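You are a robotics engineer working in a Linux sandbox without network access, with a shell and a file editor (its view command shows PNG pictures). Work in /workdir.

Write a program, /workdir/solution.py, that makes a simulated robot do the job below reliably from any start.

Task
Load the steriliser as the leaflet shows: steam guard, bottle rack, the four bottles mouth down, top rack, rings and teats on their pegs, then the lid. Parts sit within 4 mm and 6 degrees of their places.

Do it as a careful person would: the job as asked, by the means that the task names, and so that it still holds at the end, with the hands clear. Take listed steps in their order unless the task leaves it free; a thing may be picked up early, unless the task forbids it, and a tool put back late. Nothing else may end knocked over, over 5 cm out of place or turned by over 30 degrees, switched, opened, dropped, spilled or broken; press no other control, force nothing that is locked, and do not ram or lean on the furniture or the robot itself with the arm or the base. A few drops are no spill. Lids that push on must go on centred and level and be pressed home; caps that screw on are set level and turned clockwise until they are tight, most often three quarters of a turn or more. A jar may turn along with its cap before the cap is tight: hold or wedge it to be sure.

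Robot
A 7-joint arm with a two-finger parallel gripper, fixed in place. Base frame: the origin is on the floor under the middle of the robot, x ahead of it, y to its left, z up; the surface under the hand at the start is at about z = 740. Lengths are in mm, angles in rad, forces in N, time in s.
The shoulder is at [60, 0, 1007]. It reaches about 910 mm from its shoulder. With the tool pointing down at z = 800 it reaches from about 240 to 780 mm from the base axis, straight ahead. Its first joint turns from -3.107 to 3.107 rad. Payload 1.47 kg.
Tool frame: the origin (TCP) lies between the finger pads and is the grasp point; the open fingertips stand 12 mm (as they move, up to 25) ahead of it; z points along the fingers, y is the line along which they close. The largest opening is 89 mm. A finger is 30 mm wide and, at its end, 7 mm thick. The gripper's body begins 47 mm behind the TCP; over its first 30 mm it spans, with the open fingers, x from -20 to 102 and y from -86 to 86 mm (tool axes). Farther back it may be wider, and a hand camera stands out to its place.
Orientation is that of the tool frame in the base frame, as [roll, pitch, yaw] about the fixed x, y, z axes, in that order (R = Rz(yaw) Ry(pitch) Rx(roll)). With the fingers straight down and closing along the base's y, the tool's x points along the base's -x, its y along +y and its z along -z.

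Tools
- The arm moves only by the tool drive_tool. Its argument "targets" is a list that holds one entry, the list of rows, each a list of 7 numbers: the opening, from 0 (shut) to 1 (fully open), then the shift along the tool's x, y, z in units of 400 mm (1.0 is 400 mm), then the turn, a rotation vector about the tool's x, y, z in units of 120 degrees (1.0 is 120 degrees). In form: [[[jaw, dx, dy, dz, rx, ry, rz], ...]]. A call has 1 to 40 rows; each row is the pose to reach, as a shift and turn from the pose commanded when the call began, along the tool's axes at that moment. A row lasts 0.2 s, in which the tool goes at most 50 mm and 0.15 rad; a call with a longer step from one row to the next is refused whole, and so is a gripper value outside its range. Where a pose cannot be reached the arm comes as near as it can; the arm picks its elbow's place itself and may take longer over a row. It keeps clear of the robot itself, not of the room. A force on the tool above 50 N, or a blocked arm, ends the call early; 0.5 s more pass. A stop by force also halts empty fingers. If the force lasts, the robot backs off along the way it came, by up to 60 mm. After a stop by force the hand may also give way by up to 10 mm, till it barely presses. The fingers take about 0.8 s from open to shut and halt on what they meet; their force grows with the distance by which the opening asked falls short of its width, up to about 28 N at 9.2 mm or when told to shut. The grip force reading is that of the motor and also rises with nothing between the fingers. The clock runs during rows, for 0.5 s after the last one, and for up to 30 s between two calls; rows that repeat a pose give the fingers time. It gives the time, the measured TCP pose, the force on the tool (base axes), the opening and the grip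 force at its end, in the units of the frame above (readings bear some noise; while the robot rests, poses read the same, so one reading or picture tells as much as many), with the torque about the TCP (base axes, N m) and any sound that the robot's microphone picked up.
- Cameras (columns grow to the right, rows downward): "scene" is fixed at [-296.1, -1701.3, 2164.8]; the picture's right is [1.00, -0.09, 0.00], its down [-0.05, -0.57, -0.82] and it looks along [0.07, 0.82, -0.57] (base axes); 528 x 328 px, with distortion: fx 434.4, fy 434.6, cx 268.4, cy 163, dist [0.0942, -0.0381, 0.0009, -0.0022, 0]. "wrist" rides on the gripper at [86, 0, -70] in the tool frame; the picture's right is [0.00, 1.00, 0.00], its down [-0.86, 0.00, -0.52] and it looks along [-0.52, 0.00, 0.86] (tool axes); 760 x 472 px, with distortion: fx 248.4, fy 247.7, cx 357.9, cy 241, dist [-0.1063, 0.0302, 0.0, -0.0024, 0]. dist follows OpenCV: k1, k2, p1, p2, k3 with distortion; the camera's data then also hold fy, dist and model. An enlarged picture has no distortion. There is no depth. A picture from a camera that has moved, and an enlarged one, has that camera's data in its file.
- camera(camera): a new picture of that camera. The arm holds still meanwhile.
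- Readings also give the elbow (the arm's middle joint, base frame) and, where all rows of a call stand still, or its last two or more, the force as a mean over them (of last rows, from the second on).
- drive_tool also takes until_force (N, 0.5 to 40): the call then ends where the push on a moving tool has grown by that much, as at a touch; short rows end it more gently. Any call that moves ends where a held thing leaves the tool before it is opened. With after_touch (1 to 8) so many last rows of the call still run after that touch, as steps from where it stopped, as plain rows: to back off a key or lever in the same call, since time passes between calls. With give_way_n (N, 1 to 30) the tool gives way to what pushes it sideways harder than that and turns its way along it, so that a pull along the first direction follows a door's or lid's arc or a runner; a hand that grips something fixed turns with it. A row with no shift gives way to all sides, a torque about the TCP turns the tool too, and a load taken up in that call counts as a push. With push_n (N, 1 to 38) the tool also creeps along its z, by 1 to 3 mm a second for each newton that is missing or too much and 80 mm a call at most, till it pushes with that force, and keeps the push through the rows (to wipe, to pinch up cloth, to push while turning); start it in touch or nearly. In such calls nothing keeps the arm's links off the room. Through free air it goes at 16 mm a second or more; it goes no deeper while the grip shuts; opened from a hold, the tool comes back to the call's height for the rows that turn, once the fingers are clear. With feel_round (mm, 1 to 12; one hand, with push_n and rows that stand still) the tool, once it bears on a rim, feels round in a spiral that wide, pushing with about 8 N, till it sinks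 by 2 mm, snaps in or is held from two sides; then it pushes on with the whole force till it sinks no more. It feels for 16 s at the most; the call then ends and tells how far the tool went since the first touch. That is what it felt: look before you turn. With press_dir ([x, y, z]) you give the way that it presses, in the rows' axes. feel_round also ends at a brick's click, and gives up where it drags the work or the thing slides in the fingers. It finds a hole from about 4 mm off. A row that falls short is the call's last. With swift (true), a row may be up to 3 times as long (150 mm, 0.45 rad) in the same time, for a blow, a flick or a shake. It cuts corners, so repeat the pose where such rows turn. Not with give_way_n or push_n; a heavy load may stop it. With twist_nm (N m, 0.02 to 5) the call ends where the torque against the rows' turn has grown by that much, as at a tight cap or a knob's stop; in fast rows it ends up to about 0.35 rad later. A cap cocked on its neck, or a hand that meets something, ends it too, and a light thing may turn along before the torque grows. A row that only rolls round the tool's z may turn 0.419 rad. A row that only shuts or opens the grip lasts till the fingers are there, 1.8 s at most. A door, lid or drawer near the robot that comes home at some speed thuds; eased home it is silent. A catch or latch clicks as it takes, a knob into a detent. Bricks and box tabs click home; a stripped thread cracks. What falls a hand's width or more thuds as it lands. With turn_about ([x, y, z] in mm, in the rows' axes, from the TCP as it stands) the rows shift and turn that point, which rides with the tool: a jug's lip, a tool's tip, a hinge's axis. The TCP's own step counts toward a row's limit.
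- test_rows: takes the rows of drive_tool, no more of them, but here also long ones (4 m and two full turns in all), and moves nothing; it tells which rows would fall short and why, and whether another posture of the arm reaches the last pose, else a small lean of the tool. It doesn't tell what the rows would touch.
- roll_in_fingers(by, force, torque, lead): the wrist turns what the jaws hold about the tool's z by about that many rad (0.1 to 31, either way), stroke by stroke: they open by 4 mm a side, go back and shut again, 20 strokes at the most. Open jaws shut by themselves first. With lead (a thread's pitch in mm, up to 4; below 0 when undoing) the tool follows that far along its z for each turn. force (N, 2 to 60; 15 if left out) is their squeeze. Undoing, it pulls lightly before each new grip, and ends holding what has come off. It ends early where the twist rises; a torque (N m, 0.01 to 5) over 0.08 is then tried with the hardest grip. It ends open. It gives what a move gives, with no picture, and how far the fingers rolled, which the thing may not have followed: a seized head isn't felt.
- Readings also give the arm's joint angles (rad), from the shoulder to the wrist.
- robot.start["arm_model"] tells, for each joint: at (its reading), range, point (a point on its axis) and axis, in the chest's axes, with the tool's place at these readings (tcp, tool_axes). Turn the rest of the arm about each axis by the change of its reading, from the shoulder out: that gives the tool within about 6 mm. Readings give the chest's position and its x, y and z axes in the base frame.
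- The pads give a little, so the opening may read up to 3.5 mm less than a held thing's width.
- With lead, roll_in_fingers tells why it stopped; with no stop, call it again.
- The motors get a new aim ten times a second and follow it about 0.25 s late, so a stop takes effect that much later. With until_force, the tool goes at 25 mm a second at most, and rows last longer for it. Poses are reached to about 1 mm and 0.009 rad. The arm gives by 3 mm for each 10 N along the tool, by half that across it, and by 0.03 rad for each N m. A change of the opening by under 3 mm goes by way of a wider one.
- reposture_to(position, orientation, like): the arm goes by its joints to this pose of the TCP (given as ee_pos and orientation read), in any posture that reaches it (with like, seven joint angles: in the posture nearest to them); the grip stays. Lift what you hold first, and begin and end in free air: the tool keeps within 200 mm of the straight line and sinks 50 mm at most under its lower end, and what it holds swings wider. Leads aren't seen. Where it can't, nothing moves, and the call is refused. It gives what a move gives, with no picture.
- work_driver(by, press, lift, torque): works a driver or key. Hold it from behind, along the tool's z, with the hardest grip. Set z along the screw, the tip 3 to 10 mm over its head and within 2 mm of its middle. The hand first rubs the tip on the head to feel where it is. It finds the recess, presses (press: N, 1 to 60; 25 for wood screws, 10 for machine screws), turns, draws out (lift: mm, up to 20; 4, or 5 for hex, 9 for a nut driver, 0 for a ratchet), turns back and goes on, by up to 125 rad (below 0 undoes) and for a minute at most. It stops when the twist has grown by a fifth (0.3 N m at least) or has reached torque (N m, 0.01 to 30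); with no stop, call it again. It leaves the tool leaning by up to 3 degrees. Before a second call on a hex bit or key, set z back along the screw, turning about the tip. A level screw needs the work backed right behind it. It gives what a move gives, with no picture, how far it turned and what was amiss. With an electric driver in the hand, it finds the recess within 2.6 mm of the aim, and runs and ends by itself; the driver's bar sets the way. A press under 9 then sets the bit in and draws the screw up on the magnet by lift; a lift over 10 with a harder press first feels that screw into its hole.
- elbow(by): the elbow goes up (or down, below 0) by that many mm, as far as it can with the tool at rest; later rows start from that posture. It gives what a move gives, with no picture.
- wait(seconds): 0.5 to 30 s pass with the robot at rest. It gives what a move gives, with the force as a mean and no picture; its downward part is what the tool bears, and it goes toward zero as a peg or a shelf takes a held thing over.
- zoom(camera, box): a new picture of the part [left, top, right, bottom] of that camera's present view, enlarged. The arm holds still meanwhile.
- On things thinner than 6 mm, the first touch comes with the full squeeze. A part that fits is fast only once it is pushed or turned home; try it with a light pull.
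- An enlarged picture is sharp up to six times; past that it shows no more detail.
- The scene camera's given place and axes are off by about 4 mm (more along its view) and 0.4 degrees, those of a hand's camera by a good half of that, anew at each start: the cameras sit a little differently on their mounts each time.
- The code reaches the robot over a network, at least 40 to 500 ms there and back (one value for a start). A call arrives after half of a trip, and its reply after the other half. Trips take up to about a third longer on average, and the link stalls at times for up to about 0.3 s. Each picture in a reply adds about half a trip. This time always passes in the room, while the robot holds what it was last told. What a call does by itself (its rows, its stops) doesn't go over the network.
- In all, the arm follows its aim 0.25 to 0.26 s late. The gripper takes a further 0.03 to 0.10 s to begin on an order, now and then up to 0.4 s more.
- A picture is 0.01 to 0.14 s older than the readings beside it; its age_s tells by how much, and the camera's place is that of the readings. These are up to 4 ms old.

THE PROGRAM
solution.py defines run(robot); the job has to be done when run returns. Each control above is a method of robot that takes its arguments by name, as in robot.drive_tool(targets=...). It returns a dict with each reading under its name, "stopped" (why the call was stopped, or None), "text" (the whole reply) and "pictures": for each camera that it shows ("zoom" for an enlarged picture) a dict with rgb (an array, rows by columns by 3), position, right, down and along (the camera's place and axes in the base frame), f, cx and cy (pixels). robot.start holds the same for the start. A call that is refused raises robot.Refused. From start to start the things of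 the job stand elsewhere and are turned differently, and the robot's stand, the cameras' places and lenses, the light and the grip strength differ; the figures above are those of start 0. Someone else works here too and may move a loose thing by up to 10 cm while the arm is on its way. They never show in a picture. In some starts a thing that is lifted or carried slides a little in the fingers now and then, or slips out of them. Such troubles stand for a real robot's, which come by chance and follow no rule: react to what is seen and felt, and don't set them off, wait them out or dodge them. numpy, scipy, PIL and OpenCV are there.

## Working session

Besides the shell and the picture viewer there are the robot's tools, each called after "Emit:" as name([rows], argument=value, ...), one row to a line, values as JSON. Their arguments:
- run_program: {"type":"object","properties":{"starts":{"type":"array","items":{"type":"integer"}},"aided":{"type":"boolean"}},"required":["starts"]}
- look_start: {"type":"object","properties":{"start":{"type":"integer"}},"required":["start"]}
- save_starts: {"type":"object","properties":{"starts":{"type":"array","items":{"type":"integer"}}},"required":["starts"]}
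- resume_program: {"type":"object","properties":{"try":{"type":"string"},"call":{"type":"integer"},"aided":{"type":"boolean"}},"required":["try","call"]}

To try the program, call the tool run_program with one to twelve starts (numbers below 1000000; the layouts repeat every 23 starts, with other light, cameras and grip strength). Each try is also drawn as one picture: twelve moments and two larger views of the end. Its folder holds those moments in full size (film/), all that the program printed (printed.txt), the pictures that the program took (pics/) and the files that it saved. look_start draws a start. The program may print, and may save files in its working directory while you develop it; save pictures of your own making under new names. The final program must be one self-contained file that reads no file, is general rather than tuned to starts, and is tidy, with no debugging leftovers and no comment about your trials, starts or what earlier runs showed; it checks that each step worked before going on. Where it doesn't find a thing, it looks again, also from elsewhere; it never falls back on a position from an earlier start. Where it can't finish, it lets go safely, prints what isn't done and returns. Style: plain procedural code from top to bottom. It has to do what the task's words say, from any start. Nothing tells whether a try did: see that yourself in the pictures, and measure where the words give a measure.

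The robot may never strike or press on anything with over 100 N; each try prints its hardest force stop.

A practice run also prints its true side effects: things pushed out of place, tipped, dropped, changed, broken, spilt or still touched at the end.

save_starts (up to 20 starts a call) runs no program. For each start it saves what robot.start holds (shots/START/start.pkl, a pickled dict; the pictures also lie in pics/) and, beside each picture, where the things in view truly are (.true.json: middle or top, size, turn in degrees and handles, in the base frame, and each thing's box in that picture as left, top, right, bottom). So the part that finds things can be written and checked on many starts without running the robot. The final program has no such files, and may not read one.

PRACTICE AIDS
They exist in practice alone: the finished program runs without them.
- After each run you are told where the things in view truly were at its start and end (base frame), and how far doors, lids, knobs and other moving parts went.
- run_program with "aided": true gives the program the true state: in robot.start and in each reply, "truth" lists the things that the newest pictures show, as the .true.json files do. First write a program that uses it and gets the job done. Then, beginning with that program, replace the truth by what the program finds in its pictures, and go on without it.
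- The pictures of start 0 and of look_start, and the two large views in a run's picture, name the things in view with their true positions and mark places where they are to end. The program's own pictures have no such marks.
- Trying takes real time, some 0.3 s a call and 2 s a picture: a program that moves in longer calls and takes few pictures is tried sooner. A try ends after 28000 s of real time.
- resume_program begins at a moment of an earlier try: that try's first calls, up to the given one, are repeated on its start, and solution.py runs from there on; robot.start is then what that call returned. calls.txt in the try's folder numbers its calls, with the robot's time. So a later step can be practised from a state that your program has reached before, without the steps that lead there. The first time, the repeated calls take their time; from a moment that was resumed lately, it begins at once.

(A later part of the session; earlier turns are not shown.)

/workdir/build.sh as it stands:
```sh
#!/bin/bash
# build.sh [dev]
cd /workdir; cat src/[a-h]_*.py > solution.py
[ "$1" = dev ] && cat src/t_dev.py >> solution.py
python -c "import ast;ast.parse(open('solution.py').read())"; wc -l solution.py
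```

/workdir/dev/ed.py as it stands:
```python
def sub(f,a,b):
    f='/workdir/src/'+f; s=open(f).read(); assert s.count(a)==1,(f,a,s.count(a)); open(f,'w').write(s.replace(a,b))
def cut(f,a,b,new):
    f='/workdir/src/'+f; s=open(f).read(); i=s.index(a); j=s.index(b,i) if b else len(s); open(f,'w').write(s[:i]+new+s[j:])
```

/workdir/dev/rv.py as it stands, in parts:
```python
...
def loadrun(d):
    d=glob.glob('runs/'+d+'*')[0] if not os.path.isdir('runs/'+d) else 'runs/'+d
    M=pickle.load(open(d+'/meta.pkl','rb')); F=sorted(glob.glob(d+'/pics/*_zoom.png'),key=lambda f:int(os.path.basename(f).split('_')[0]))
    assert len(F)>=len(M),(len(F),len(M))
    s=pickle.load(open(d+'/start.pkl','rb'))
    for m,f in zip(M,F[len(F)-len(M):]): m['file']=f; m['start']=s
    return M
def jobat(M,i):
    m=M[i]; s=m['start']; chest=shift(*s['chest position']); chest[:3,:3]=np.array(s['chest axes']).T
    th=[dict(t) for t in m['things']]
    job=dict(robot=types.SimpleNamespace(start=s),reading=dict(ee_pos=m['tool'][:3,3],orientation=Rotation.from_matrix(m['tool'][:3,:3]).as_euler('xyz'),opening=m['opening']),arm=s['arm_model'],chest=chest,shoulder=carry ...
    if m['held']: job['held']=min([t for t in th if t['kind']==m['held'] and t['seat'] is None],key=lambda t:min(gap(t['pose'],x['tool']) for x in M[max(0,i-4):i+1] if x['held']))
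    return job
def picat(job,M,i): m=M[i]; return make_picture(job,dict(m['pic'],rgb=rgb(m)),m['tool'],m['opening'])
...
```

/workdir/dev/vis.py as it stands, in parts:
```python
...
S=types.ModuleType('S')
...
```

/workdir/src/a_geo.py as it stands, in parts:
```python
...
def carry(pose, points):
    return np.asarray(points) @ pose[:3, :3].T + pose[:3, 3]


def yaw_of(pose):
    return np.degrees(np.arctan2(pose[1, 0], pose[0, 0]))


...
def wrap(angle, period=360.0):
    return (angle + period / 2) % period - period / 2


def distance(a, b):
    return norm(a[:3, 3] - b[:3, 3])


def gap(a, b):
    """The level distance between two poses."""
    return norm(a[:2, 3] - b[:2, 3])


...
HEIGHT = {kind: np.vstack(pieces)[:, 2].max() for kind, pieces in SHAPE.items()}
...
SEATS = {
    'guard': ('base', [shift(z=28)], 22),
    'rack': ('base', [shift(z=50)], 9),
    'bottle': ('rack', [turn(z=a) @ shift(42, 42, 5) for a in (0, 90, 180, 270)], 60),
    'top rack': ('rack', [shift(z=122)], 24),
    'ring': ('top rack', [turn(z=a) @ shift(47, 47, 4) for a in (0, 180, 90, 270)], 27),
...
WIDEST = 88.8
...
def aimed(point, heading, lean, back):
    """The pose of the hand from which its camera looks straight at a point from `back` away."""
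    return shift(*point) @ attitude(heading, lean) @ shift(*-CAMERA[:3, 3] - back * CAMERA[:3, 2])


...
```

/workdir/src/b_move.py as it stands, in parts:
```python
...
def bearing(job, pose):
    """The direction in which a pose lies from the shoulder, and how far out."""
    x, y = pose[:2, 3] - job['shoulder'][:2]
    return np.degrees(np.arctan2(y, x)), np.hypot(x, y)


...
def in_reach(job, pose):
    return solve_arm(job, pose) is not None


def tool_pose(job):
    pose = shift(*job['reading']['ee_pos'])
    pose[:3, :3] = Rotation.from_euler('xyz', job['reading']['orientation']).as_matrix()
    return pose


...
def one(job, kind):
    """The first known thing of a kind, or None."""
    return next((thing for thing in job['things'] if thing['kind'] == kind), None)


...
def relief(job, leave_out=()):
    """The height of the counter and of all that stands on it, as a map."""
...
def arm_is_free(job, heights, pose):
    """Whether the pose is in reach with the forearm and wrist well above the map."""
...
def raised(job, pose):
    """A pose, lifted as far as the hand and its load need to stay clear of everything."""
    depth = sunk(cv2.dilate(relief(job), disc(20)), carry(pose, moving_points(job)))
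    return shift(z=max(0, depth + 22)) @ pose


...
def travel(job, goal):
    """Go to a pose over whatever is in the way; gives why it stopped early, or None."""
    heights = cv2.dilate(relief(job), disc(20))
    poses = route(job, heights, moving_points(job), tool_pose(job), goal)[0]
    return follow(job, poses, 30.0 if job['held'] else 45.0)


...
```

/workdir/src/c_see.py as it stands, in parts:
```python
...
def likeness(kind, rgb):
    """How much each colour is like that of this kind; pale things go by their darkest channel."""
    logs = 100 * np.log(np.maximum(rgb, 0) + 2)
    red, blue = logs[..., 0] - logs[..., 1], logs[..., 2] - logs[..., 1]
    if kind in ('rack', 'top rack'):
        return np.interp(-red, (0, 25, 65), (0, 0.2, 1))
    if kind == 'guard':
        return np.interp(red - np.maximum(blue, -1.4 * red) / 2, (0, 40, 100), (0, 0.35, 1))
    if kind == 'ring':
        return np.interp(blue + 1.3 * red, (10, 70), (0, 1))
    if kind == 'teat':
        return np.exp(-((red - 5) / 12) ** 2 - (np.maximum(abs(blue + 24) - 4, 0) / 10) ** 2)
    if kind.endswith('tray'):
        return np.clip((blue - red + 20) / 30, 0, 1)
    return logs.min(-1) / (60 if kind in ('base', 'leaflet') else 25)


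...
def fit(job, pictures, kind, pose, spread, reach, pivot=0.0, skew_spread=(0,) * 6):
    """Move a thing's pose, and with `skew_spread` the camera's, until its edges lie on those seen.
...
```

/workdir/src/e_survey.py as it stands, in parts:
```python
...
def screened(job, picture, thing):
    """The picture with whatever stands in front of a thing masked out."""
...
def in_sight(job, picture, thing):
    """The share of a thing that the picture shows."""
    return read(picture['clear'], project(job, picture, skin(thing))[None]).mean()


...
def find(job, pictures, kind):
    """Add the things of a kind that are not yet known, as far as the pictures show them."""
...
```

```bash
cd /workdir; sed -n '/handling the parts/,$p' solution.py
```

```text
# ---------------------------------------------------------------- handling the parts


def look_at(job, thing, spread, reach):
    """Measure a thing in an enlarged picture; gives its pose and how well it shows there."""
    picture = screened(job, take_picture(job, skin(thing)), thing)
    return fit(job, [picture], thing['kind'], thing['pose'], spread, reach)[:2]


def still_there(job, thing, reach):
    """Look at a standing thing again and note exactly where it is; False if it is gone."""
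    spin = reach / 2 if thing['kind'] in SQUARE else 0
    pose, quality = look_at(job, thing, (reach, reach, 1, 0, 0, spin), reach)
    if quality > 0.45:
        move_thing(job, thing, pose)
    return quality > 0.45


def holding(job):
    """Whether something keeps the shut fingers apart."""
    return job['reading']['opening'] > 3


def measure_held(job):
    """See how the part sits in the fingers, where it may have slid; False if it is not there."""
    thing, kind = job['held'], job['held']['kind']
    thing['pose'] = tool_pose(job) @ job['grip']
    picture, best = take_picture(job, skin(thing)), 0.4
    spread = (4, 4, 4, 5, 5, 3) if kind in SQUARE else (4, 1, 4, 1, 6, 0)
    expected = picture['tool'] @ job['grip']
    for slide in (0, 5, 10, 15):
        pose, quality, _ = fit(job, [picture], kind, shift(z=-slide) @ expected, spread, 6,
                               pivot=job['way']['lowest'] + 8)
        if quality > best:
            job['grip'], best = inv(picture['tool']) @ pose, quality + 0.04
        if best > 0.95:
            break
    return holding(job)


def let_go(job):
    """Open the fingers a little and draw them up clear of the part."""
    thing, way = job['held'], job['way']
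    thing['pose'], job['held'] = tool_pose(job) @ job['grip'], None
    set_jaw(job, max(way['width'], job['reading']['opening']) + 9)
    withdraw(job, HEIGHT[thing['kind']] - way['lowest'] + 15)


def reach_round(job, thing, way):
    """Bring the open fingers down round a standing part, looking at it again at each stage."""
    hold = inv(thing['pose']) @ way['pose']
    over = shift(z=HEIGHT[thing['kind']] - way['lowest'] + 8)
    hover = shift(z=40) @ over @ way['pose']
    job['jaw'] = way['opening'] if rise_to_open(job, hover) else WIDEST
    if travel(job, hover) or not still_there(job, thing, 10):
        return False
    job['jaw'] = way['opening']
    if follow(job, [over @ thing['pose'] @ hold], 20) or not still_there(job, thing, 6):
        return False
    settle(job, over @ thing['pose'] @ hold)
    if follow(job, [thing['pose'] @ hold], 4, until_force=4) or not still_there(job, thing, 4):
        return False
    settle(job, thing['pose'] @ hold)
    return True


def take(job, thing, way):
    """Grip a standing part in this way and lift it; False if that fails."""
    if not reach_round(job, thing, way):
        withdraw(job, HEIGHT[thing['kind']] - way['lowest'] + 15)
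        return False
    set_jaw(job, 0)
    rest(job)
    job.update(held=thing, way=way, origin=thing['pose'],
               grip=inv(tool_pose(job)) @ thing['pose'])
    job['grip'][1, 3] = 0
    if abs(job['reading']['opening'] - way['width']) > 4:
        let_go(job)
        return False
    depth = sunk(relief(job), carry(thing['pose'], load_points(thing['kind'])))
    lifted = shift(z=max(25, depth + 12)) @ tool_pose(job)
    if not follow(job, [lifted], 10) and measure_held(job):
        return True
    stand_at(job, job['origin'])
    return False


def stance_at(job, place):
    """The best tool pose that sets the held part at a place, or None."""
    kind, maps = job['held']['kind'], maps_round(job, job['held'], place)
    return seat_stance(job, maps, kind, place, inv(job['grip']), job['way']['width'])[1]


def height_over(job, place):
    """How far the held part is above a place."""
    return (tool_pose(job) @ job['grip'])[2, 3] - place[2, 3]


def lower(job, place, beyond=3.0):
    """Let the held part down by feel until it bears, to `beyond` under this place at most."""
    goal = place @ inv(job['grip'])
    touch = height_over(job, place) > 16 and follow(job, [shift(z=8) @ goal], 4, until_force=4)
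    if not touch:
        follow(job, [shift(z=-beyond) @ goal], 1.5, until_force=4)
    return height_over(job, place)


def feel_in(job):
    """Let the held part feel its way off a rim and down."""
    down = -tool_pose(job)[2, :3]
    job['reading'] = job['robot'].drive_tool(targets=[[[0.0] * 7] * 2], push_n=8, feel_round=3,
                                             press_dir=down.tolist())
    rest(job)


def find_stack(job, kind):
    """Look at the part of the steriliser that guides this kind; False if it is not in its place."""
    base = one(job, 'base')
    guide = one(job, 'top rack') if SEATS[kind][0] == 'top rack' else base
    pose, quality = look_at(job, guide, (8, 8, 0.3, 0, 0, 4), 8)
    if quality < 0.4:
        return False
    if guide is not base and gap(pose, guide['pose']) > 4:
        move_thing(job, base, pose @ inv(guide['pose']) @ base['pose'])
    move_thing(job, guide, pose)
    return True


def lookout(job, kind, goal):
    """A pose near a seat from which the camera sees past the held part to the steriliser."""
    above, heading = shift(z=SEATS[kind][2] + 30) @ goal, turn(z=yaw_of(goal))
    asides = []
    if kind in SQUARE:
        asides = carry(heading, [(-40, 170, 0), (-40, -170, 0), (-110, 0, 0)])
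    if SEATS[kind][0] == 'top rack':
        inward = (one(job, 'top rack')['pose'] - goal @ job['grip'])[:3, 3] * [1, 1, 0]
        asides = [inward + carry(heading, (-65, 0, 0))]
    views = [raised(job, shift(*aside) @ above) for aside in asides]
    return min((view for view in views if arm_is_free(job, relief(job), view)),
               key=lambda view: gap(view, tool_pose(job)), default=above)


def put(job, thing, seat):
    """Carry the held part to its seat and set it in; False if it does not get there."""
    kind = thing['kind']
    bearer, entry = one(job, SEATS[kind][0]), SEATS[kind][2]
    for _ in range(3):
        place = bearer['pose'] @ seat
        goal = stance_at(job, place)
        if goal is None:
            return False
        place = inv(bearer['pose']) @ goal @ job['grip']
        if kind != 'lid' and (travel(job, lookout(job, kind, goal)) or not find_stack(job, kind)):
            return False
        place = bearer['pose'] @ place
        if travel(job, shift(z=entry + 12) @ place @ inv(job['grip'])) or not measure_held(job):
            return False
        goal = shift(z=entry + 4) @ place @ inv(job['grip'])
        follow(job, [goal], 10)
        settle(job, goal, job['grip'][:3, 3], 0.4)
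        height = lower(job, place, 0 if bearer['kind'] == 'top rack' else 3)
        if 2 < height < 26 and holding(job) and kind in ('guard', *SQUARE):
            feel_in(job)
        if not holding(job):
            return False
        if height_over(job, place) < 2:
            return True
        follow(job, [shift(z=entry + 12 - height_over(job, place)) @ tool_pose(job)], 10)
        if not measure_held(job):
            return False
    return False


def stand_at(job, place):
    """Stand the part at a place and let go of it; if it has slipped out, just open the hand."""
    if holding(job):
        goal = stance_at(job, place)
        goal = place @ inv(job['grip']) if goal is None else goal
        if not travel(job, raised(job, goal)):
            lower(job, goal @ job['grip'])
    let_go(job)


def check_seat(job, thing, seat):
    """Whether a part that was let go sits in its seat; None if it does not show near there."""
    kind, place = thing['kind'], one(job, SEATS[thing['kind']][0])['pose'] @ seat
    middle, spin = (0, 0, HEIGHT[kind] / 2), 2 if kind in SQUARE else 0
    level = shift(*thing['pose'][:2, 3], place[2, 3]) @ turn(z=yaw_of(thing['pose']))
    thing['pose'], heading, verdict = level, yaw_of(tool_pose(job)), None
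    for lean, back in ((31, 200), (31, 160)) if kind == 'guard' else ((10, 200), (31, 240)):
        view = raised(job, aimed(carry(level, (0, 0, HEIGHT[kind])), heading, lean, back))
        if in_reach(job, view):
            travel(job, view)
        picture = screened(job, take_picture(job, skin(thing)), thing)
        upright, quality, _ = fit(job, [picture], kind, level, (4, 4, 0, 0, 0, spin), 6)
        tilted, better, _ = fit(job, [picture], kind, level, (4, 4, 4, 4, 4, spin), 8)
        if max(quality, better) > 0.35:
            thing['pose'] = tilted if better > quality + 0.3 else upright
            miss = inv(place) @ thing['pose']
            askew = max(tilt_of(miss), abs(wrap(yaw_of(miss), 90)) if spin else 0)
            verdict = norm(carry(miss, middle) - middle) < 3.5 and askew < 4
        if verdict:
            break
    return verdict


def choose_pick(job, things, place):
    """One of these parts and the way to take it to a place, a sure grip first; else two Nones."""
    choice = None, None
    for thing in things:
        way = plan_pick(job, thing, place)
        if way and way['cost'] < LAST_RESORT:
            return thing, way
        if way:
            choice = thing, way
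    return choice


def load(job, kind, seat):
    """Bring one part of a kind to this seat; False if the counter needs another look."""
    things = loose(job, kind)
    for _ in range(3):
        place = one(job, SEATS[kind][0])['pose'] @ seat
        thing, way = choose_pick(job, things, place)
        keep_posture(job)
        if thing is None or not take(job, thing, way):
            return False
        things = [thing]
        if way['cost'] >= LAST_RESORT:
            stand_at(job, free_place(job, job['origin']))
            continue
        if put(job, thing, seat):
            let_go(job)
        else:
            stand_at(job, job['origin'])
        seated = check_seat(job, thing, seat) if gap(thing['pose'], place) < 20 else None
        if seated:
            thing['seat'] = seat
        if seated is not False:
            return bool(seated)
    return False


def all_known(job):
    return len(job['things']) == len(FURNITURE) + sum(len(seats) for _, seats, _ in SEATS.values())


def load_all(job):
    """Find everything and load it in order, as far as that goes."""
    straighten_arm(job)
    for _ in range(3):
        take_stock(job)
        if all_known(job) and job['calibrated']:
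            break
    if not job['calibrated']:
        return
    for kind, (_, seats, _) in SEATS.items():
        for seat in seats:
            for _ in range(5):
                if load(job, kind, seat):
                    break
                take_stock(job)
            else:
                return


def run(robot):
    start = robot.start
    chest = shift(*start['chest position'])
    chest[:3, :3] = np.array(start['chest axes']).T
    job = {'robot': robot, 'reading': start, 'arm': start['arm_model'], 'chest': chest,
           'shoulder': carry(chest, start['arm_model']['point'][0]), 'jaw': WIDEST,
           'held': None, 'way': None, 'grip': None, 'origin': None, 'things': [], 'rounds': 0,
           'skew': np.eye(4), 'cast': np.ones(3), 'calibrated': False}
    job['mount'] = inv(tool_pose(job)) @ view_of(start['pictures']['wrist'])
    job['mounts'] = [job['mount']]
    try:
        load_all(job)
    except robot.Refused as refusal:
        print('The robot refused a move:', refusal)
        if job['held']:
            stand_at(job, job['origin'])
        withdraw(job)
    travel(job, station(job, bearing(job, tool_pose(job))[0], 380, 1150, 20))
    for kind, (_, seats, _) in SEATS.items():
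        loaded = sum(thing['kind'] == kind and thing['seat'] is not None for thing in job['things'])
        if loaded < len(seats):
            print(f'Not done: {kind} ({loaded} of {len(seats)} loaded)')
```

```bash
cd /workdir; cat > dev/qual.py <<'E'
import sys,re,collections,numpy as np
Q=collections.defaultdict(list)
for r in sys.argv[1:]:
    best={}
    for l in open(r+'/log.txt'):
        m=re.search(r'p(\d+)\s+fit (.*?) (\S+) q([\d.]+)',l)
        if m:
            k=(m[2],m[3],m[1],l[:11] if m[3]!='review' else len(best)); best[k]=max(best.get(k,0),float(m[4]))
    for (kind,fn,p,_),q in best.items(): Q[kind,fn].append((q,r[5:]+':'+p))
for k in sorted(Q,key=lambda k:k[::-1]):
    v=sorted(Q[k]); q=np.array([x[0] for x in v]); print('%-14s %-12s n%4d  med %.2f p5 %.2f '%(*k,len(v),np.median(q),np.percentile(q,5)),' '.join('%.2f(%s)'%(a,b.replace('start','')) for a,b in v[:4]))
E
python dev/qual.py runs/015_* runs/016_* runs/019_*
```

```text
base           find_stack   n 212  med 0.99 p5 0.84  0.74(019_70:72) 0.76(019_58:70) 0.77(019_79:60) 0.81(015_34:53)
top rack       find_stack   n 238  med 0.78 p5 0.68  0.59(015_30:67) 0.62(015_27:81) 0.63(015_46:111) 0.65(015_26:116)
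base           g            n  30  med 1.00 p5 0.99  0.98(019_58:13) 0.99(015_28:13) 1.00(015_26:13) 1.00(015_27:13)
bottle         g            n 120  med 0.85 p5 0.77  0.75(015_44:68) 0.76(015_27:34) 0.76(015_30:55) 0.77(016_61:55)
guard          g            n  30  med 1.00 p5 0.98  0.39(015_32:20) 0.98(015_27:20) 0.99(016_63:20) 1.00(015_26:20)
lid            g            n  29  med 0.84 p5 0.76  0.75(016_61:124) 0.76(015_34:124) 0.77(015_47:139) 0.78(016_64:137)
rack           g            n  30  med 0.97 p5 0.92  0.92(015_29:40) 0.92(016_56:27) 0.92(016_64:27) 0.94(016_36:27)
ring           g            n 121  med 0.99 p5 0.96  0.92(015_32:90) 0.94(019_70:95) 0.95(016_63:90) 0.95(019_58:100)
teat           g            n 116  med 1.00 p5 0.96  0.70(015_27:111) 0.74(015_27:104) 0.83(019_79:115) 0.90(016_65:126)
top rack       g            n  30  med 1.00 p5 0.93  0.93(016_35:62) 0.93(019_79:62) 0.94(019_58:72) 0.95(015_27:62)
bottle         put          n 122  med 0.81 p5 0.71  0.67(015_30:54) 0.67(016_53:43) 0.68(015_30:47) 0.68(016_65:42)
guard          put          n  30  med 1.00 p5 1.00  0.85(019_70:38) 1.00(015_26:19) 1.00(015_27:19) 1.00(015_28:19)
lid            put          n  33  med 0.75 p5 0.67  0.66(015_32:123) 0.66(016_61:123) 0.67(015_30:123) 0.68(015_34:123)
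rack           put          n  32  med 0.98 p5 0.88  0.82(019_88:26) 0.86(019_79:26) 0.89(016_65:35) 0.93(016_62:26)
ring           put          n 122  med 1.00 p5 0.94  0.93(015_47:68) 0.93(016_62:94) 0.93(016_65:104) 0.93(019_70:87)
teat           put          n 118  med 1.00 p5 0.99  0.97(015_26:117) 0.97(016_66:103) 0.98(015_30:117) 0.98(015_32:103)
top rack       put          n  30  med 0.90 p5 0.83  0.82(015_34:61) 0.83(015_44:74) 0.83(016_52:61) 0.84(015_31:61)
base           review       n  21  med 0.95 p5 0.90  0.83(015_46:60) 0.90(016_53:129) 0.92(016_65:94) 0.93(016_35:110)
bottle         review       n 148  med 0.81 p5 0.68  0.53(016_63:13) 0.61(015_28:13) 0.65(015_46:13) 0.65(016_61:13)
draining tray  review       n  72  med 0.88 p5 0.80  0.76(015_29:33) 0.77(016_66:13) 0.78(016_62:13) 0.80(016_56:13)
guard          review       n   4  med 0.50 p5 0.00  0.00(019_58:23) 0.00(019_70:23) 1.00(016_65:22) 1.00(019_70:32)
leaflet        review       n  51  med 0.76 p5 0.64  0.60(016_65:98) 0.63(015_48:31) 0.64(015_28:13) 0.64(015_44:13)
lid            review       n  51  med 0.76 p5 0.65  0.32(016_53:133) 0.63(015_29:13) 0.64(016_63:13) 0.66(015_28:13)
rack           review       n  37  med 0.98 p5 0.93  0.41(015_48:31) 0.93(016_53:13) 0.93(016_64:13) 0.94(019_85:13)
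rack tray      review       n  72  med 0.85 p5 0.76  0.73(016_36:115) 0.73(016_36:13) 0.75(016_52:13) 0.75(019_75:13)
ring           review       n  38  med 0.85 p5 0.19  0.11(016_65:98) 0.14(016_62:81) 0.20(016_35:96) 0.80(016_65:22)
teat           review       n  71  med 0.78 p5 0.33  0.00(015_29:123) 0.00(015_47:116) 0.00(016_36:115) 0.00(016_60:109)
top rack       review       n  38  med 1.00 p5 0.99  0.98(016_65:22) 0.99(015_26:13) 0.99(015_27:13) 0.99(015_28:13)
bottle         still_there  n 360  med 0.89 p5 0.80  0.69(019_75:51) 0.70(015_30:51) 0.72(015_48:62) 0.73(016_53:40)
guard          still_there  n  92  med 0.99 p5 0.82  0.00(019_58:14) 0.00(019_70:14) 0.68(019_79:14) 0.75(016_66:14)
lid            still_there  n  93  med 0.86 p5 0.77  0.71(016_61:121) 0.73(015_32:120) 0.76(015_32:121) 0.76(016_61:120)
rack           still_there  n  98  med 0.99 p5 0.92  0.22(015_48:22) 0.79(015_48:33) 0.83(015_48:32) 0.83(015_48:34)
ring           still_there  n 378  med 1.00 p5 0.89  0.00(016_62:72) 0.72(019_75:72) 0.76(016_66:77) 0.79(015_44:99)
teat           still_there  n 359  med 1.00 p5 0.82  0.00(015_29:114) 0.00(015_47:107) 0.00(016_36:106) 0.00(016_60:100)
top rack       still_there  n  90  med 0.99 p5 0.91  0.83(015_27:58) 0.83(016_64:58) 0.89(019_79:58) 0.90(016_64:57)
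bottle         take         n 120  med 0.87 p5 0.75  0.67(016_53:41) 0.71(015_31:52) 0.72(015_27:31) 0.74(016_66:45)
guard          take         n  30  med 1.00 p5 0.94  0.86(019_70:36) 0.94(015_26:17) 0.94(016_66:17) 0.99(019_85:17)
lid            take         n  30  med 0.85 p5 0.78  0.76(019_79:126) 0.77(016_65:144) 0.79(016_61:122) 0.79(019_88:125)
rack           take         n  32  med 0.94 p5 0.78  0.74(016_66:24) 0.78(016_62:24) 0.78(016_63:24) 0.78(016_64:24)
ring           take         n 125  med 1.00 p5 0.96  0.88(019_75:73) 0.89(016_52:87) 0.91(015_29:101) 0.92(015_44:100)
teat           take         n 116  med 1.00 p5 0.98  0.72(015_26:94) 0.73(015_27:94) 0.94(015_28:115) 0.97(016_52:115)
top rack       take         n  30  med 0.98 p5 0.95  0.94(016_64:59) 0.95(015_27:59) 0.95(016_63:59) 0.95(016_66:59)
```

```bash
cd /workdir; export OMP_NUM_THREADS=1; grep " p2[01] " runs/015_start32/log.txt | cut -c1-160; python dev/rv.py 015_start32:20,19:guard 015_start27:20:guard 015_start27:111,104:teat 016_start63:6:bottle
```

```text
 129 #85  p20    fit guard g q0.38 d [-0.  -0.1  0. ] [0. 0. 0.] true[-0.4  0.5 -0.8] tilt 0
 129 #85  p20    fit guard g q0.39 d [ 0.2 -0.   0.2] [-0.2 -0.   0. ] true[-0.6  0.4 -1. ] tilt 0
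 129 #85  p20  < check_seat True F [-0.6, 0.8, 0.8] op 23.0
 129 #85  p20  > take rack[407.4 292.1 744. ]
 134 #88  p21    fit rack still_there q0.99 d [ 0.6 -0.2  0.8] [ 0.   0.  -0.2] true[-0.   0.1  0.5] tilt 0Traceback (most recent call last):
  File "/workdir/dev/rv.py", line 26, in <module>
    t=min(T,key=lambda t:np.linalg.norm(project(job,pic,t['pose'][:3,3])-[380,236])); ims.append(label(draw(job,screened(job,pic,t),p[2],t['pose'],gain=1.3),i))
ValueError: min() iterable argument is empty
```

View /workdir/view/a.png

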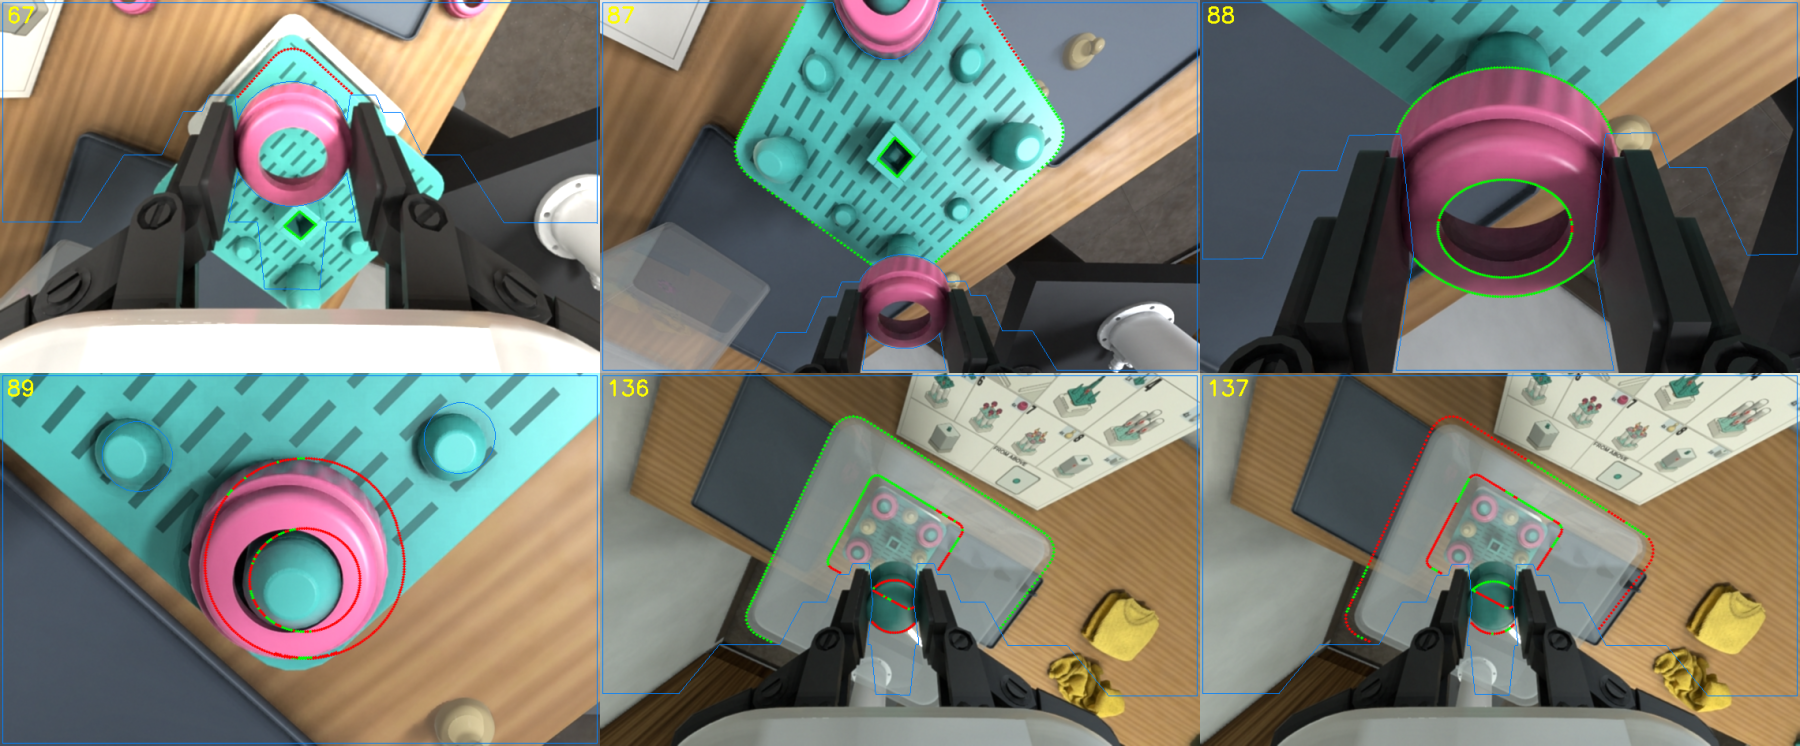

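```bash
cd /workdir; export OMP_NUM_THREADS=1; python dev/rv.py 015_start32:20:guard 019_start58:29:guard 015_start27:111,104:teat 016_start63:5,6
```

```text
(no output)
```

View /workdir/view/a.png

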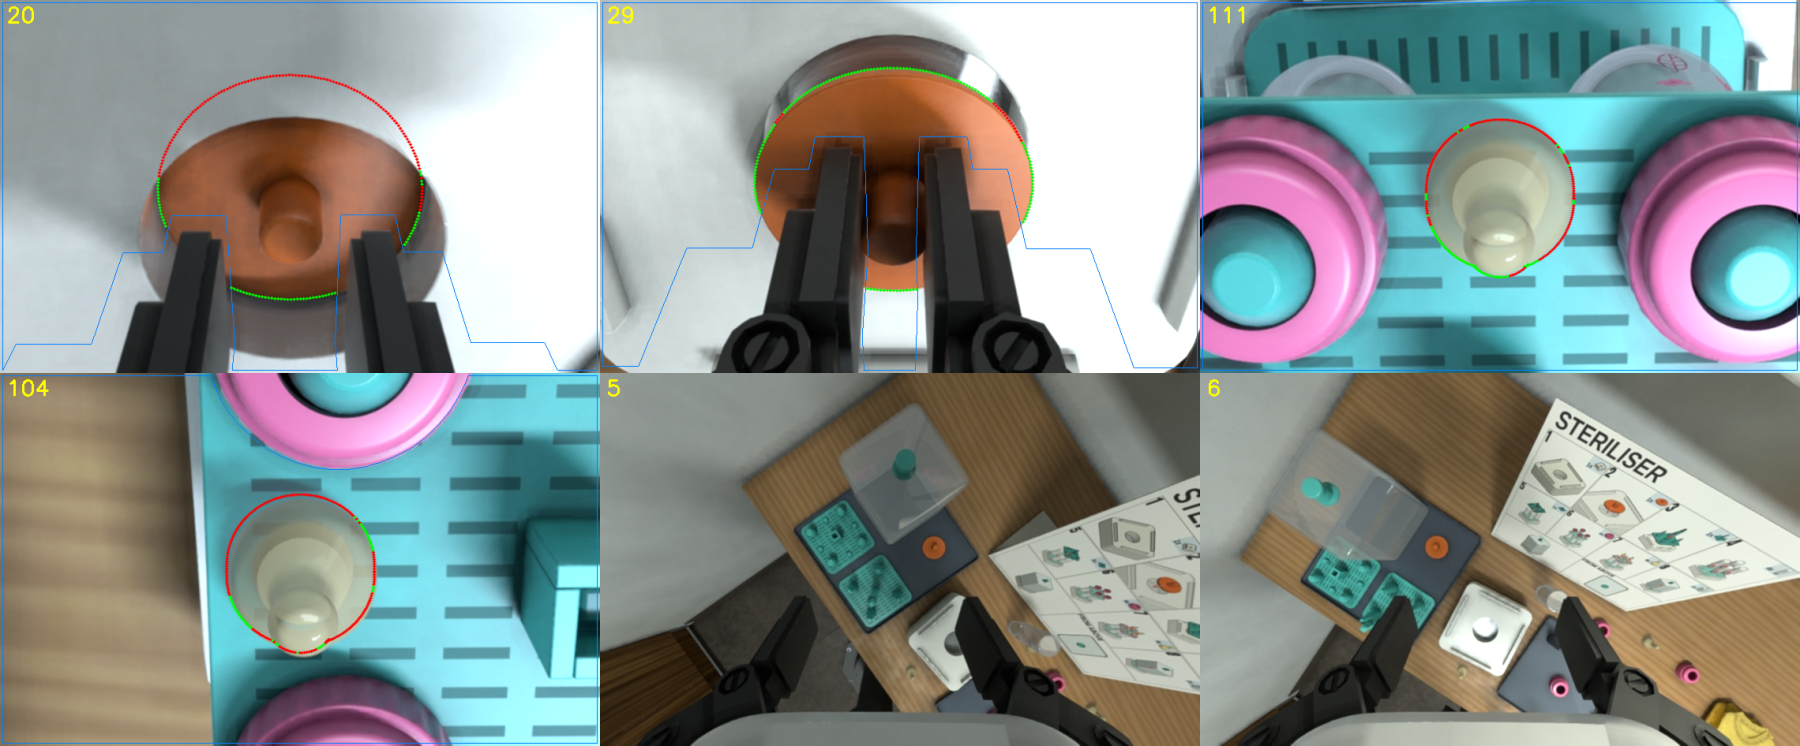

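```bash
cd /workdir; export OMP_NUM_THREADS=1; cat > dev/t1.py <<'E'
from rv import *
old=S.likeness
def new(kind,rgb):
    return old(kind,rgb)-old('rack',rgb)/2 if kind=='teat' else old(kind,rgb)
R=[];N=[];U=[]
for d in sys.argv[1:]:
    M=loadrun(d)
    for i,m in enumerate(M):
        if m['tag']!='check_seat' or M[i-1]['tag']=='check_seat': continue
        kind=M[i-1]['held']; job=jobat(M,i)
        t=max([t for t in job['things'] if t['kind']==kind and t['seat'] is None],key=lambda t:t['pose'][2,3])
        top=carry(t['pose'],(0,0,HEIGHT[kind])); job['jaw']=WIDEST
        ok=[in_reach(job,raised(job,aimed(top,h,l,b))) for h in (yaw_of(M[i-1]['tool']),bearing(job,t['pose'])[0]) for l,b in (((31, 200), (31, 160)) if kind == 'guard' else ((10, 200), (31, 240)))]
        if not all(ok): print(d,i,kind,ok)
        if kind=='teat':
            pic=picat(job,M,i); row=[]
            for L in (old,new):
                S.likeness=L; p,q,_=fit(job,[screened(job,pic,t)],kind,t['pose'],(4,4,0,0,0,0),6)
                T=[x['centre'] for x in m['truth'] if x['name']=='washed teat']; e=min(np.linalg.norm(np.array(c[:2])-p[:2,3]) for c in T) if T else 0
                row+=[q,e if e<10 else 0]
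            R.append(row)
        if kind=='ring' and len([x for x in job['things'] if x['kind']=='ring' and x['seat'] is not None])==3:
            pic=picat(job,M,i)
            for s in SEATS['teat'][1]:
                g=dict(kind='teat',pose=one(job,'top rack')['pose']@s); row=[]
                if in_sight(job,pic,g)<0.8: continue
                for L in (old,new):
                    S.likeness=L; row.append(max(fit(job,[screened(job,pic,g)],'teat',g['pose'],sp,r)[1] for sp,r in (((4,4,0,0,0,0),6),((4,4,4,4,4,0),8))))
                N.append(row)
R=np.array(R); N=np.array(N); np.set_printoptions(precision=2,suppress=True)
print(len(R),'min',R.min(0),'mean',R.mean(0),'max',R.max(0)); print(len(N),N.max(0),N.mean(0))
E
python dev/t1.py $(ls runs | grep "^01[569]_")
```

```text
015_start30 20 guard [True, False, True, True]
015_start32 20 guard [False, False, False, False]
016_start52 34 bottle [True, False, True, True]
016_start62 20 guard [True, False, True, True]
016_start63 20 guard [True, False, True, True]
016_start66 20 guard [True, False, True, True]
019_start58 58 bottle [True, False, True, True]
116 min [0.68 0.   0.99 0.  ] mean [0.99 0.49 1.   0.49] max [1.   1.28 1.   1.28]
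39 [0.1  0.16] [0.01 0.02]
```

```bash
cd /workdir; export OMP_NUM_THREADS=1; cat > /tmp/t.py <<'E'
import sys; sys.path.insert(0,'dev')
from rv import *
M=loadrun('015_start32'); job=jobat(M,20); t=one(job,'guard'); job['jaw']=WIDEST
print(t['pose'][:3,3],bearing(job,t['pose']),yaw_of(M[19]['tool']))
top=carry(t['pose'],(0,0,19))
for b in (160,200,240,280):
    print(b,[(h,in_reach(job,raised(job,aimed(top,bearing(job,t['pose'])[0]+h,31,b)))) for h in (0,30,-30,60,-60,90,-90)], raised(job,aimed(top,bearing(job,t['pose'])[0],31,b))[:3,3])
E
python /tmp/t.py
```

```text
[428.41  74.56 768.31] (np.float64(11.437732280072378), np.float64(375.9745744144647)) 10.198648753328653
160 [(0, False), (30, True), (-30, True), (60, True), (-60, True), (90, True), (-90, True)] [392.1   67.21 842.59]
200 [(0, False), (30, True), (-30, True), (60, True), (-60, True), (90, True), (-90, True)] [392.19  67.23 882.59]
240 [(0, True), (30, True), (-30, True), (60, True), (-60, True), (90, True), (-90, True)] [392.28  67.25 922.59]
280 [(0, True), (30, True), (-30, True), (60, True), (-60, True), (90, True), (-90, True)] [392.37  67.27 962.59]
```

```bash
cd /workdir/dev; export OMP_NUM_THREADS=1; python - <<'E'
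from ed import *
sub('c_see.py',"""    if kind in ('rack', 'top rack'):
        return np.interp(-red, (0, 25, 65), (0, 0.2, 1))
""","""    teal = np.interp(-red, (0, 25, 65), (0, 0.2, 1))
    if kind in ('rack', 'top rack'):
        return teal
""")
sub('c_see.py',"""        return np.exp(-((red - 5) / 12) ** 2 - (np.maximum(abs(blue + 24) - 4, 0) / 10) ** 2)
""","""        amber = np.exp(-((red - 5) / 12) ** 2 - (np.maximum(abs(blue + 24) - 4, 0) / 10) ** 2)
        return amber - teal / 2
""")
sub('f_work.py',"""def check_seat(job, thing, seat):""","""def view_over(job, thing, lean, back):
    \"\"\"A pose in reach from which the camera looks at a thing's top; else the present pose.\"\"\"
    top, present = carry(thing['pose'], (0, 0, HEIGHT[thing['kind']])), tool_pose(job)
    headings = [yaw_of(present), *(bearing(job, thing['pose'])[0] + np.array([0, 45, -45]))]
    views = (raised(job, aimed(top, heading, lean, back)) for heading in headings)
    return next((view for view in views if arm_is_free(job, relief(job), view)), present)


def check_seat(job, thing, seat):""")
sub('f_work.py',"""    thing['pose'], heading, verdict = level, yaw_of(tool_pose(job)), None
""","""    thing['pose'], verdict = level, None
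""")
sub('f_work.py',"""        view = raised(job, aimed(carry(level, (0, 0, HEIGHT[kind])), heading, lean, back))
        if in_reach(job, view):
            travel(job, view)
""","""        travel(job, view_over(job, thing, lean, back))
""")
E
cd ..; ./build.sh; cat > dev/t2.py <<'E'
from rv import *
import collections
C=collections.Counter()
for d in sys.argv[1:]:
    M=loadrun(d)
    for i,m in enumerate(M):
        if m['tag']!='check_seat' or M[i-1]['tag']=='check_seat': continue
        kind=M[i-1]['held']; job=jobat(M,i); job['reading']=jobat(M,i-1)['reading']; job['jaw']=WIDEST
        t=max([t for t in job['things'] if t['kind']==kind and t['seat'] is None],key=lambda t:t['pose'][2,3])
        for n,(l,b) in enumerate(((31, 200), (31, 160)) if kind == 'guard' else ((10, 200), (31, 240))):
            v=view_over(job,t,l,b); same=distance(v,tool_pose(job))<1e-6
            C[kind,n,'none' if same else 'turned' if abs(wrap(yaw_of(v)-yaw_of(tool_pose(job))))>1 else 'plain']+=1
print(sorted(C.items()))
E
python dev/t2.py $(ls runs | grep "^01[569]_")
```

```text
1307 solution.py
[(('bottle', 0, 'plain'), 120), (('bottle', 1, 'plain'), 118), (('bottle', 1, 'turned'), 2), (('guard', 0, 'plain'), 29), (('guard', 0, 'turned'), 1), (('guard', 1, 'plain'), 26), (('guard', 1, 'turned'), 4), (('lid', 0, 'plain'), 29), (('lid', 1, 'plain'), 29), (('rack', 0, 'plain'), 30), (('rack', 1, 'plain'), 30), (('ring', 0, 'plain'), 120), (('ring', 1, 'plain'), 120), (('teat', 0, 'plain'), 116), (('teat', 1, 'plain'), 116), (('top rack', 0, 'plain'), 30), (('top rack', 1, 'plain'), 30)]
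```

```bash
cd /workdir; export OMP_NUM_THREADS=1; cat > dev/t3.py <<'E'
from rv import *
# the first survey from scratch: are all teats found, and how far off
for d in sys.argv[1:]:
    M=loadrun(d); job=jobat(M,14); job['calibrated']=True
    known=[t['pose'] for t in job['things'] if t['kind']=='teat']
    job['things']=[t for t in job['things'] if t['kind']!='teat']
    P=[picat(job,M,i) for i in range(9)]
    find(job,P,'teat'); new=[t['pose'] for t in job['things'] if t['kind']=='teat']
    print(d,len(known),len(new),[round(min(gap(a,b) for b in new),1) for a in known])
E
python dev/t3.py $(ls runs | grep "^01[569]_") | tr -d '()' | sed 's/np.float64//g'
```

```text
015_start26 4 4 [0.0, 0.1, 0.0, 0.1]
015_start27 4 4 [0.0, 0.1, 0.1, 0.0]
015_start28 4 4 [0.1, 0.1, 0.0, 0.2]
015_start29 4 4 [0.4, 0.2, 0.2, 1.0]
015_start30 4 4 [3.8, 0.1, 0.1, 0.1]
015_start31 4 4 [0.0, 0.1, 0.2, 0.3]
015_start32 4 4 [0.2, 0.3, 0.3, 2.4]
015_start34 4 4 [0.1, 0.1, 0.2, 0.3]
015_start44 4 4 [0.4, 0.2, 0.4, 0.7]
015_start46 4 4 [1.1, 0.2, 0.1, 1.0]
015_start47 4 4 [0.2, 0.1, 0.3, 0.9]
015_start48 4 4 [0.3, 0.7, 1.0, 0.2]
016_start35 4 4 [0.0, 0.5, 0.5, 0.0]
016_start36 4 4 [0.9, 0.0, 0.2, 0.1]
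016_start52 4 4 [0.0, 0.0, 0.1, 0.0]
016_start53 4 4 [0.0, 0.1, 0.0, 0.0]
016_start56 4 4 [0.2, 0.1, 0.1, 0.3]
016_start60 4 4 [1.3, 0.1, 0.0, 0.1]
016_start61 4 4 [0.0, 0.1, 0.2, 0.0]
016_start62 4 4 [0.2, 0.3, 0.1, 4.6]
016_start63 4 4 [0.3, 0.1, 0.1, 0.5]
016_start64 4 4 [0.1, 0.1, 0.1, 0.1]
016_start65 4 4 [0.1, 0.1, 0.1, 0.6]
016_start66 4 4 [0.4, 0.1, 2.0, 0.2]
019_start58 4 4 [0.4, 0.3, 0.1, 4.5]
019_start70 4 4 [0.0, 0.1, 0.2, 5.5]
019_start75 4 4 [0.1, 0.1, 0.1, 0.1]
019_start79 4 4 [0.1, 0.3, 0.2, 0.2]
019_start85 4 4 [0.1, 0.1, 3.2, 0.2]
019_start88 4 4 [0.1, 0.1, 0.2, 0.1]
```

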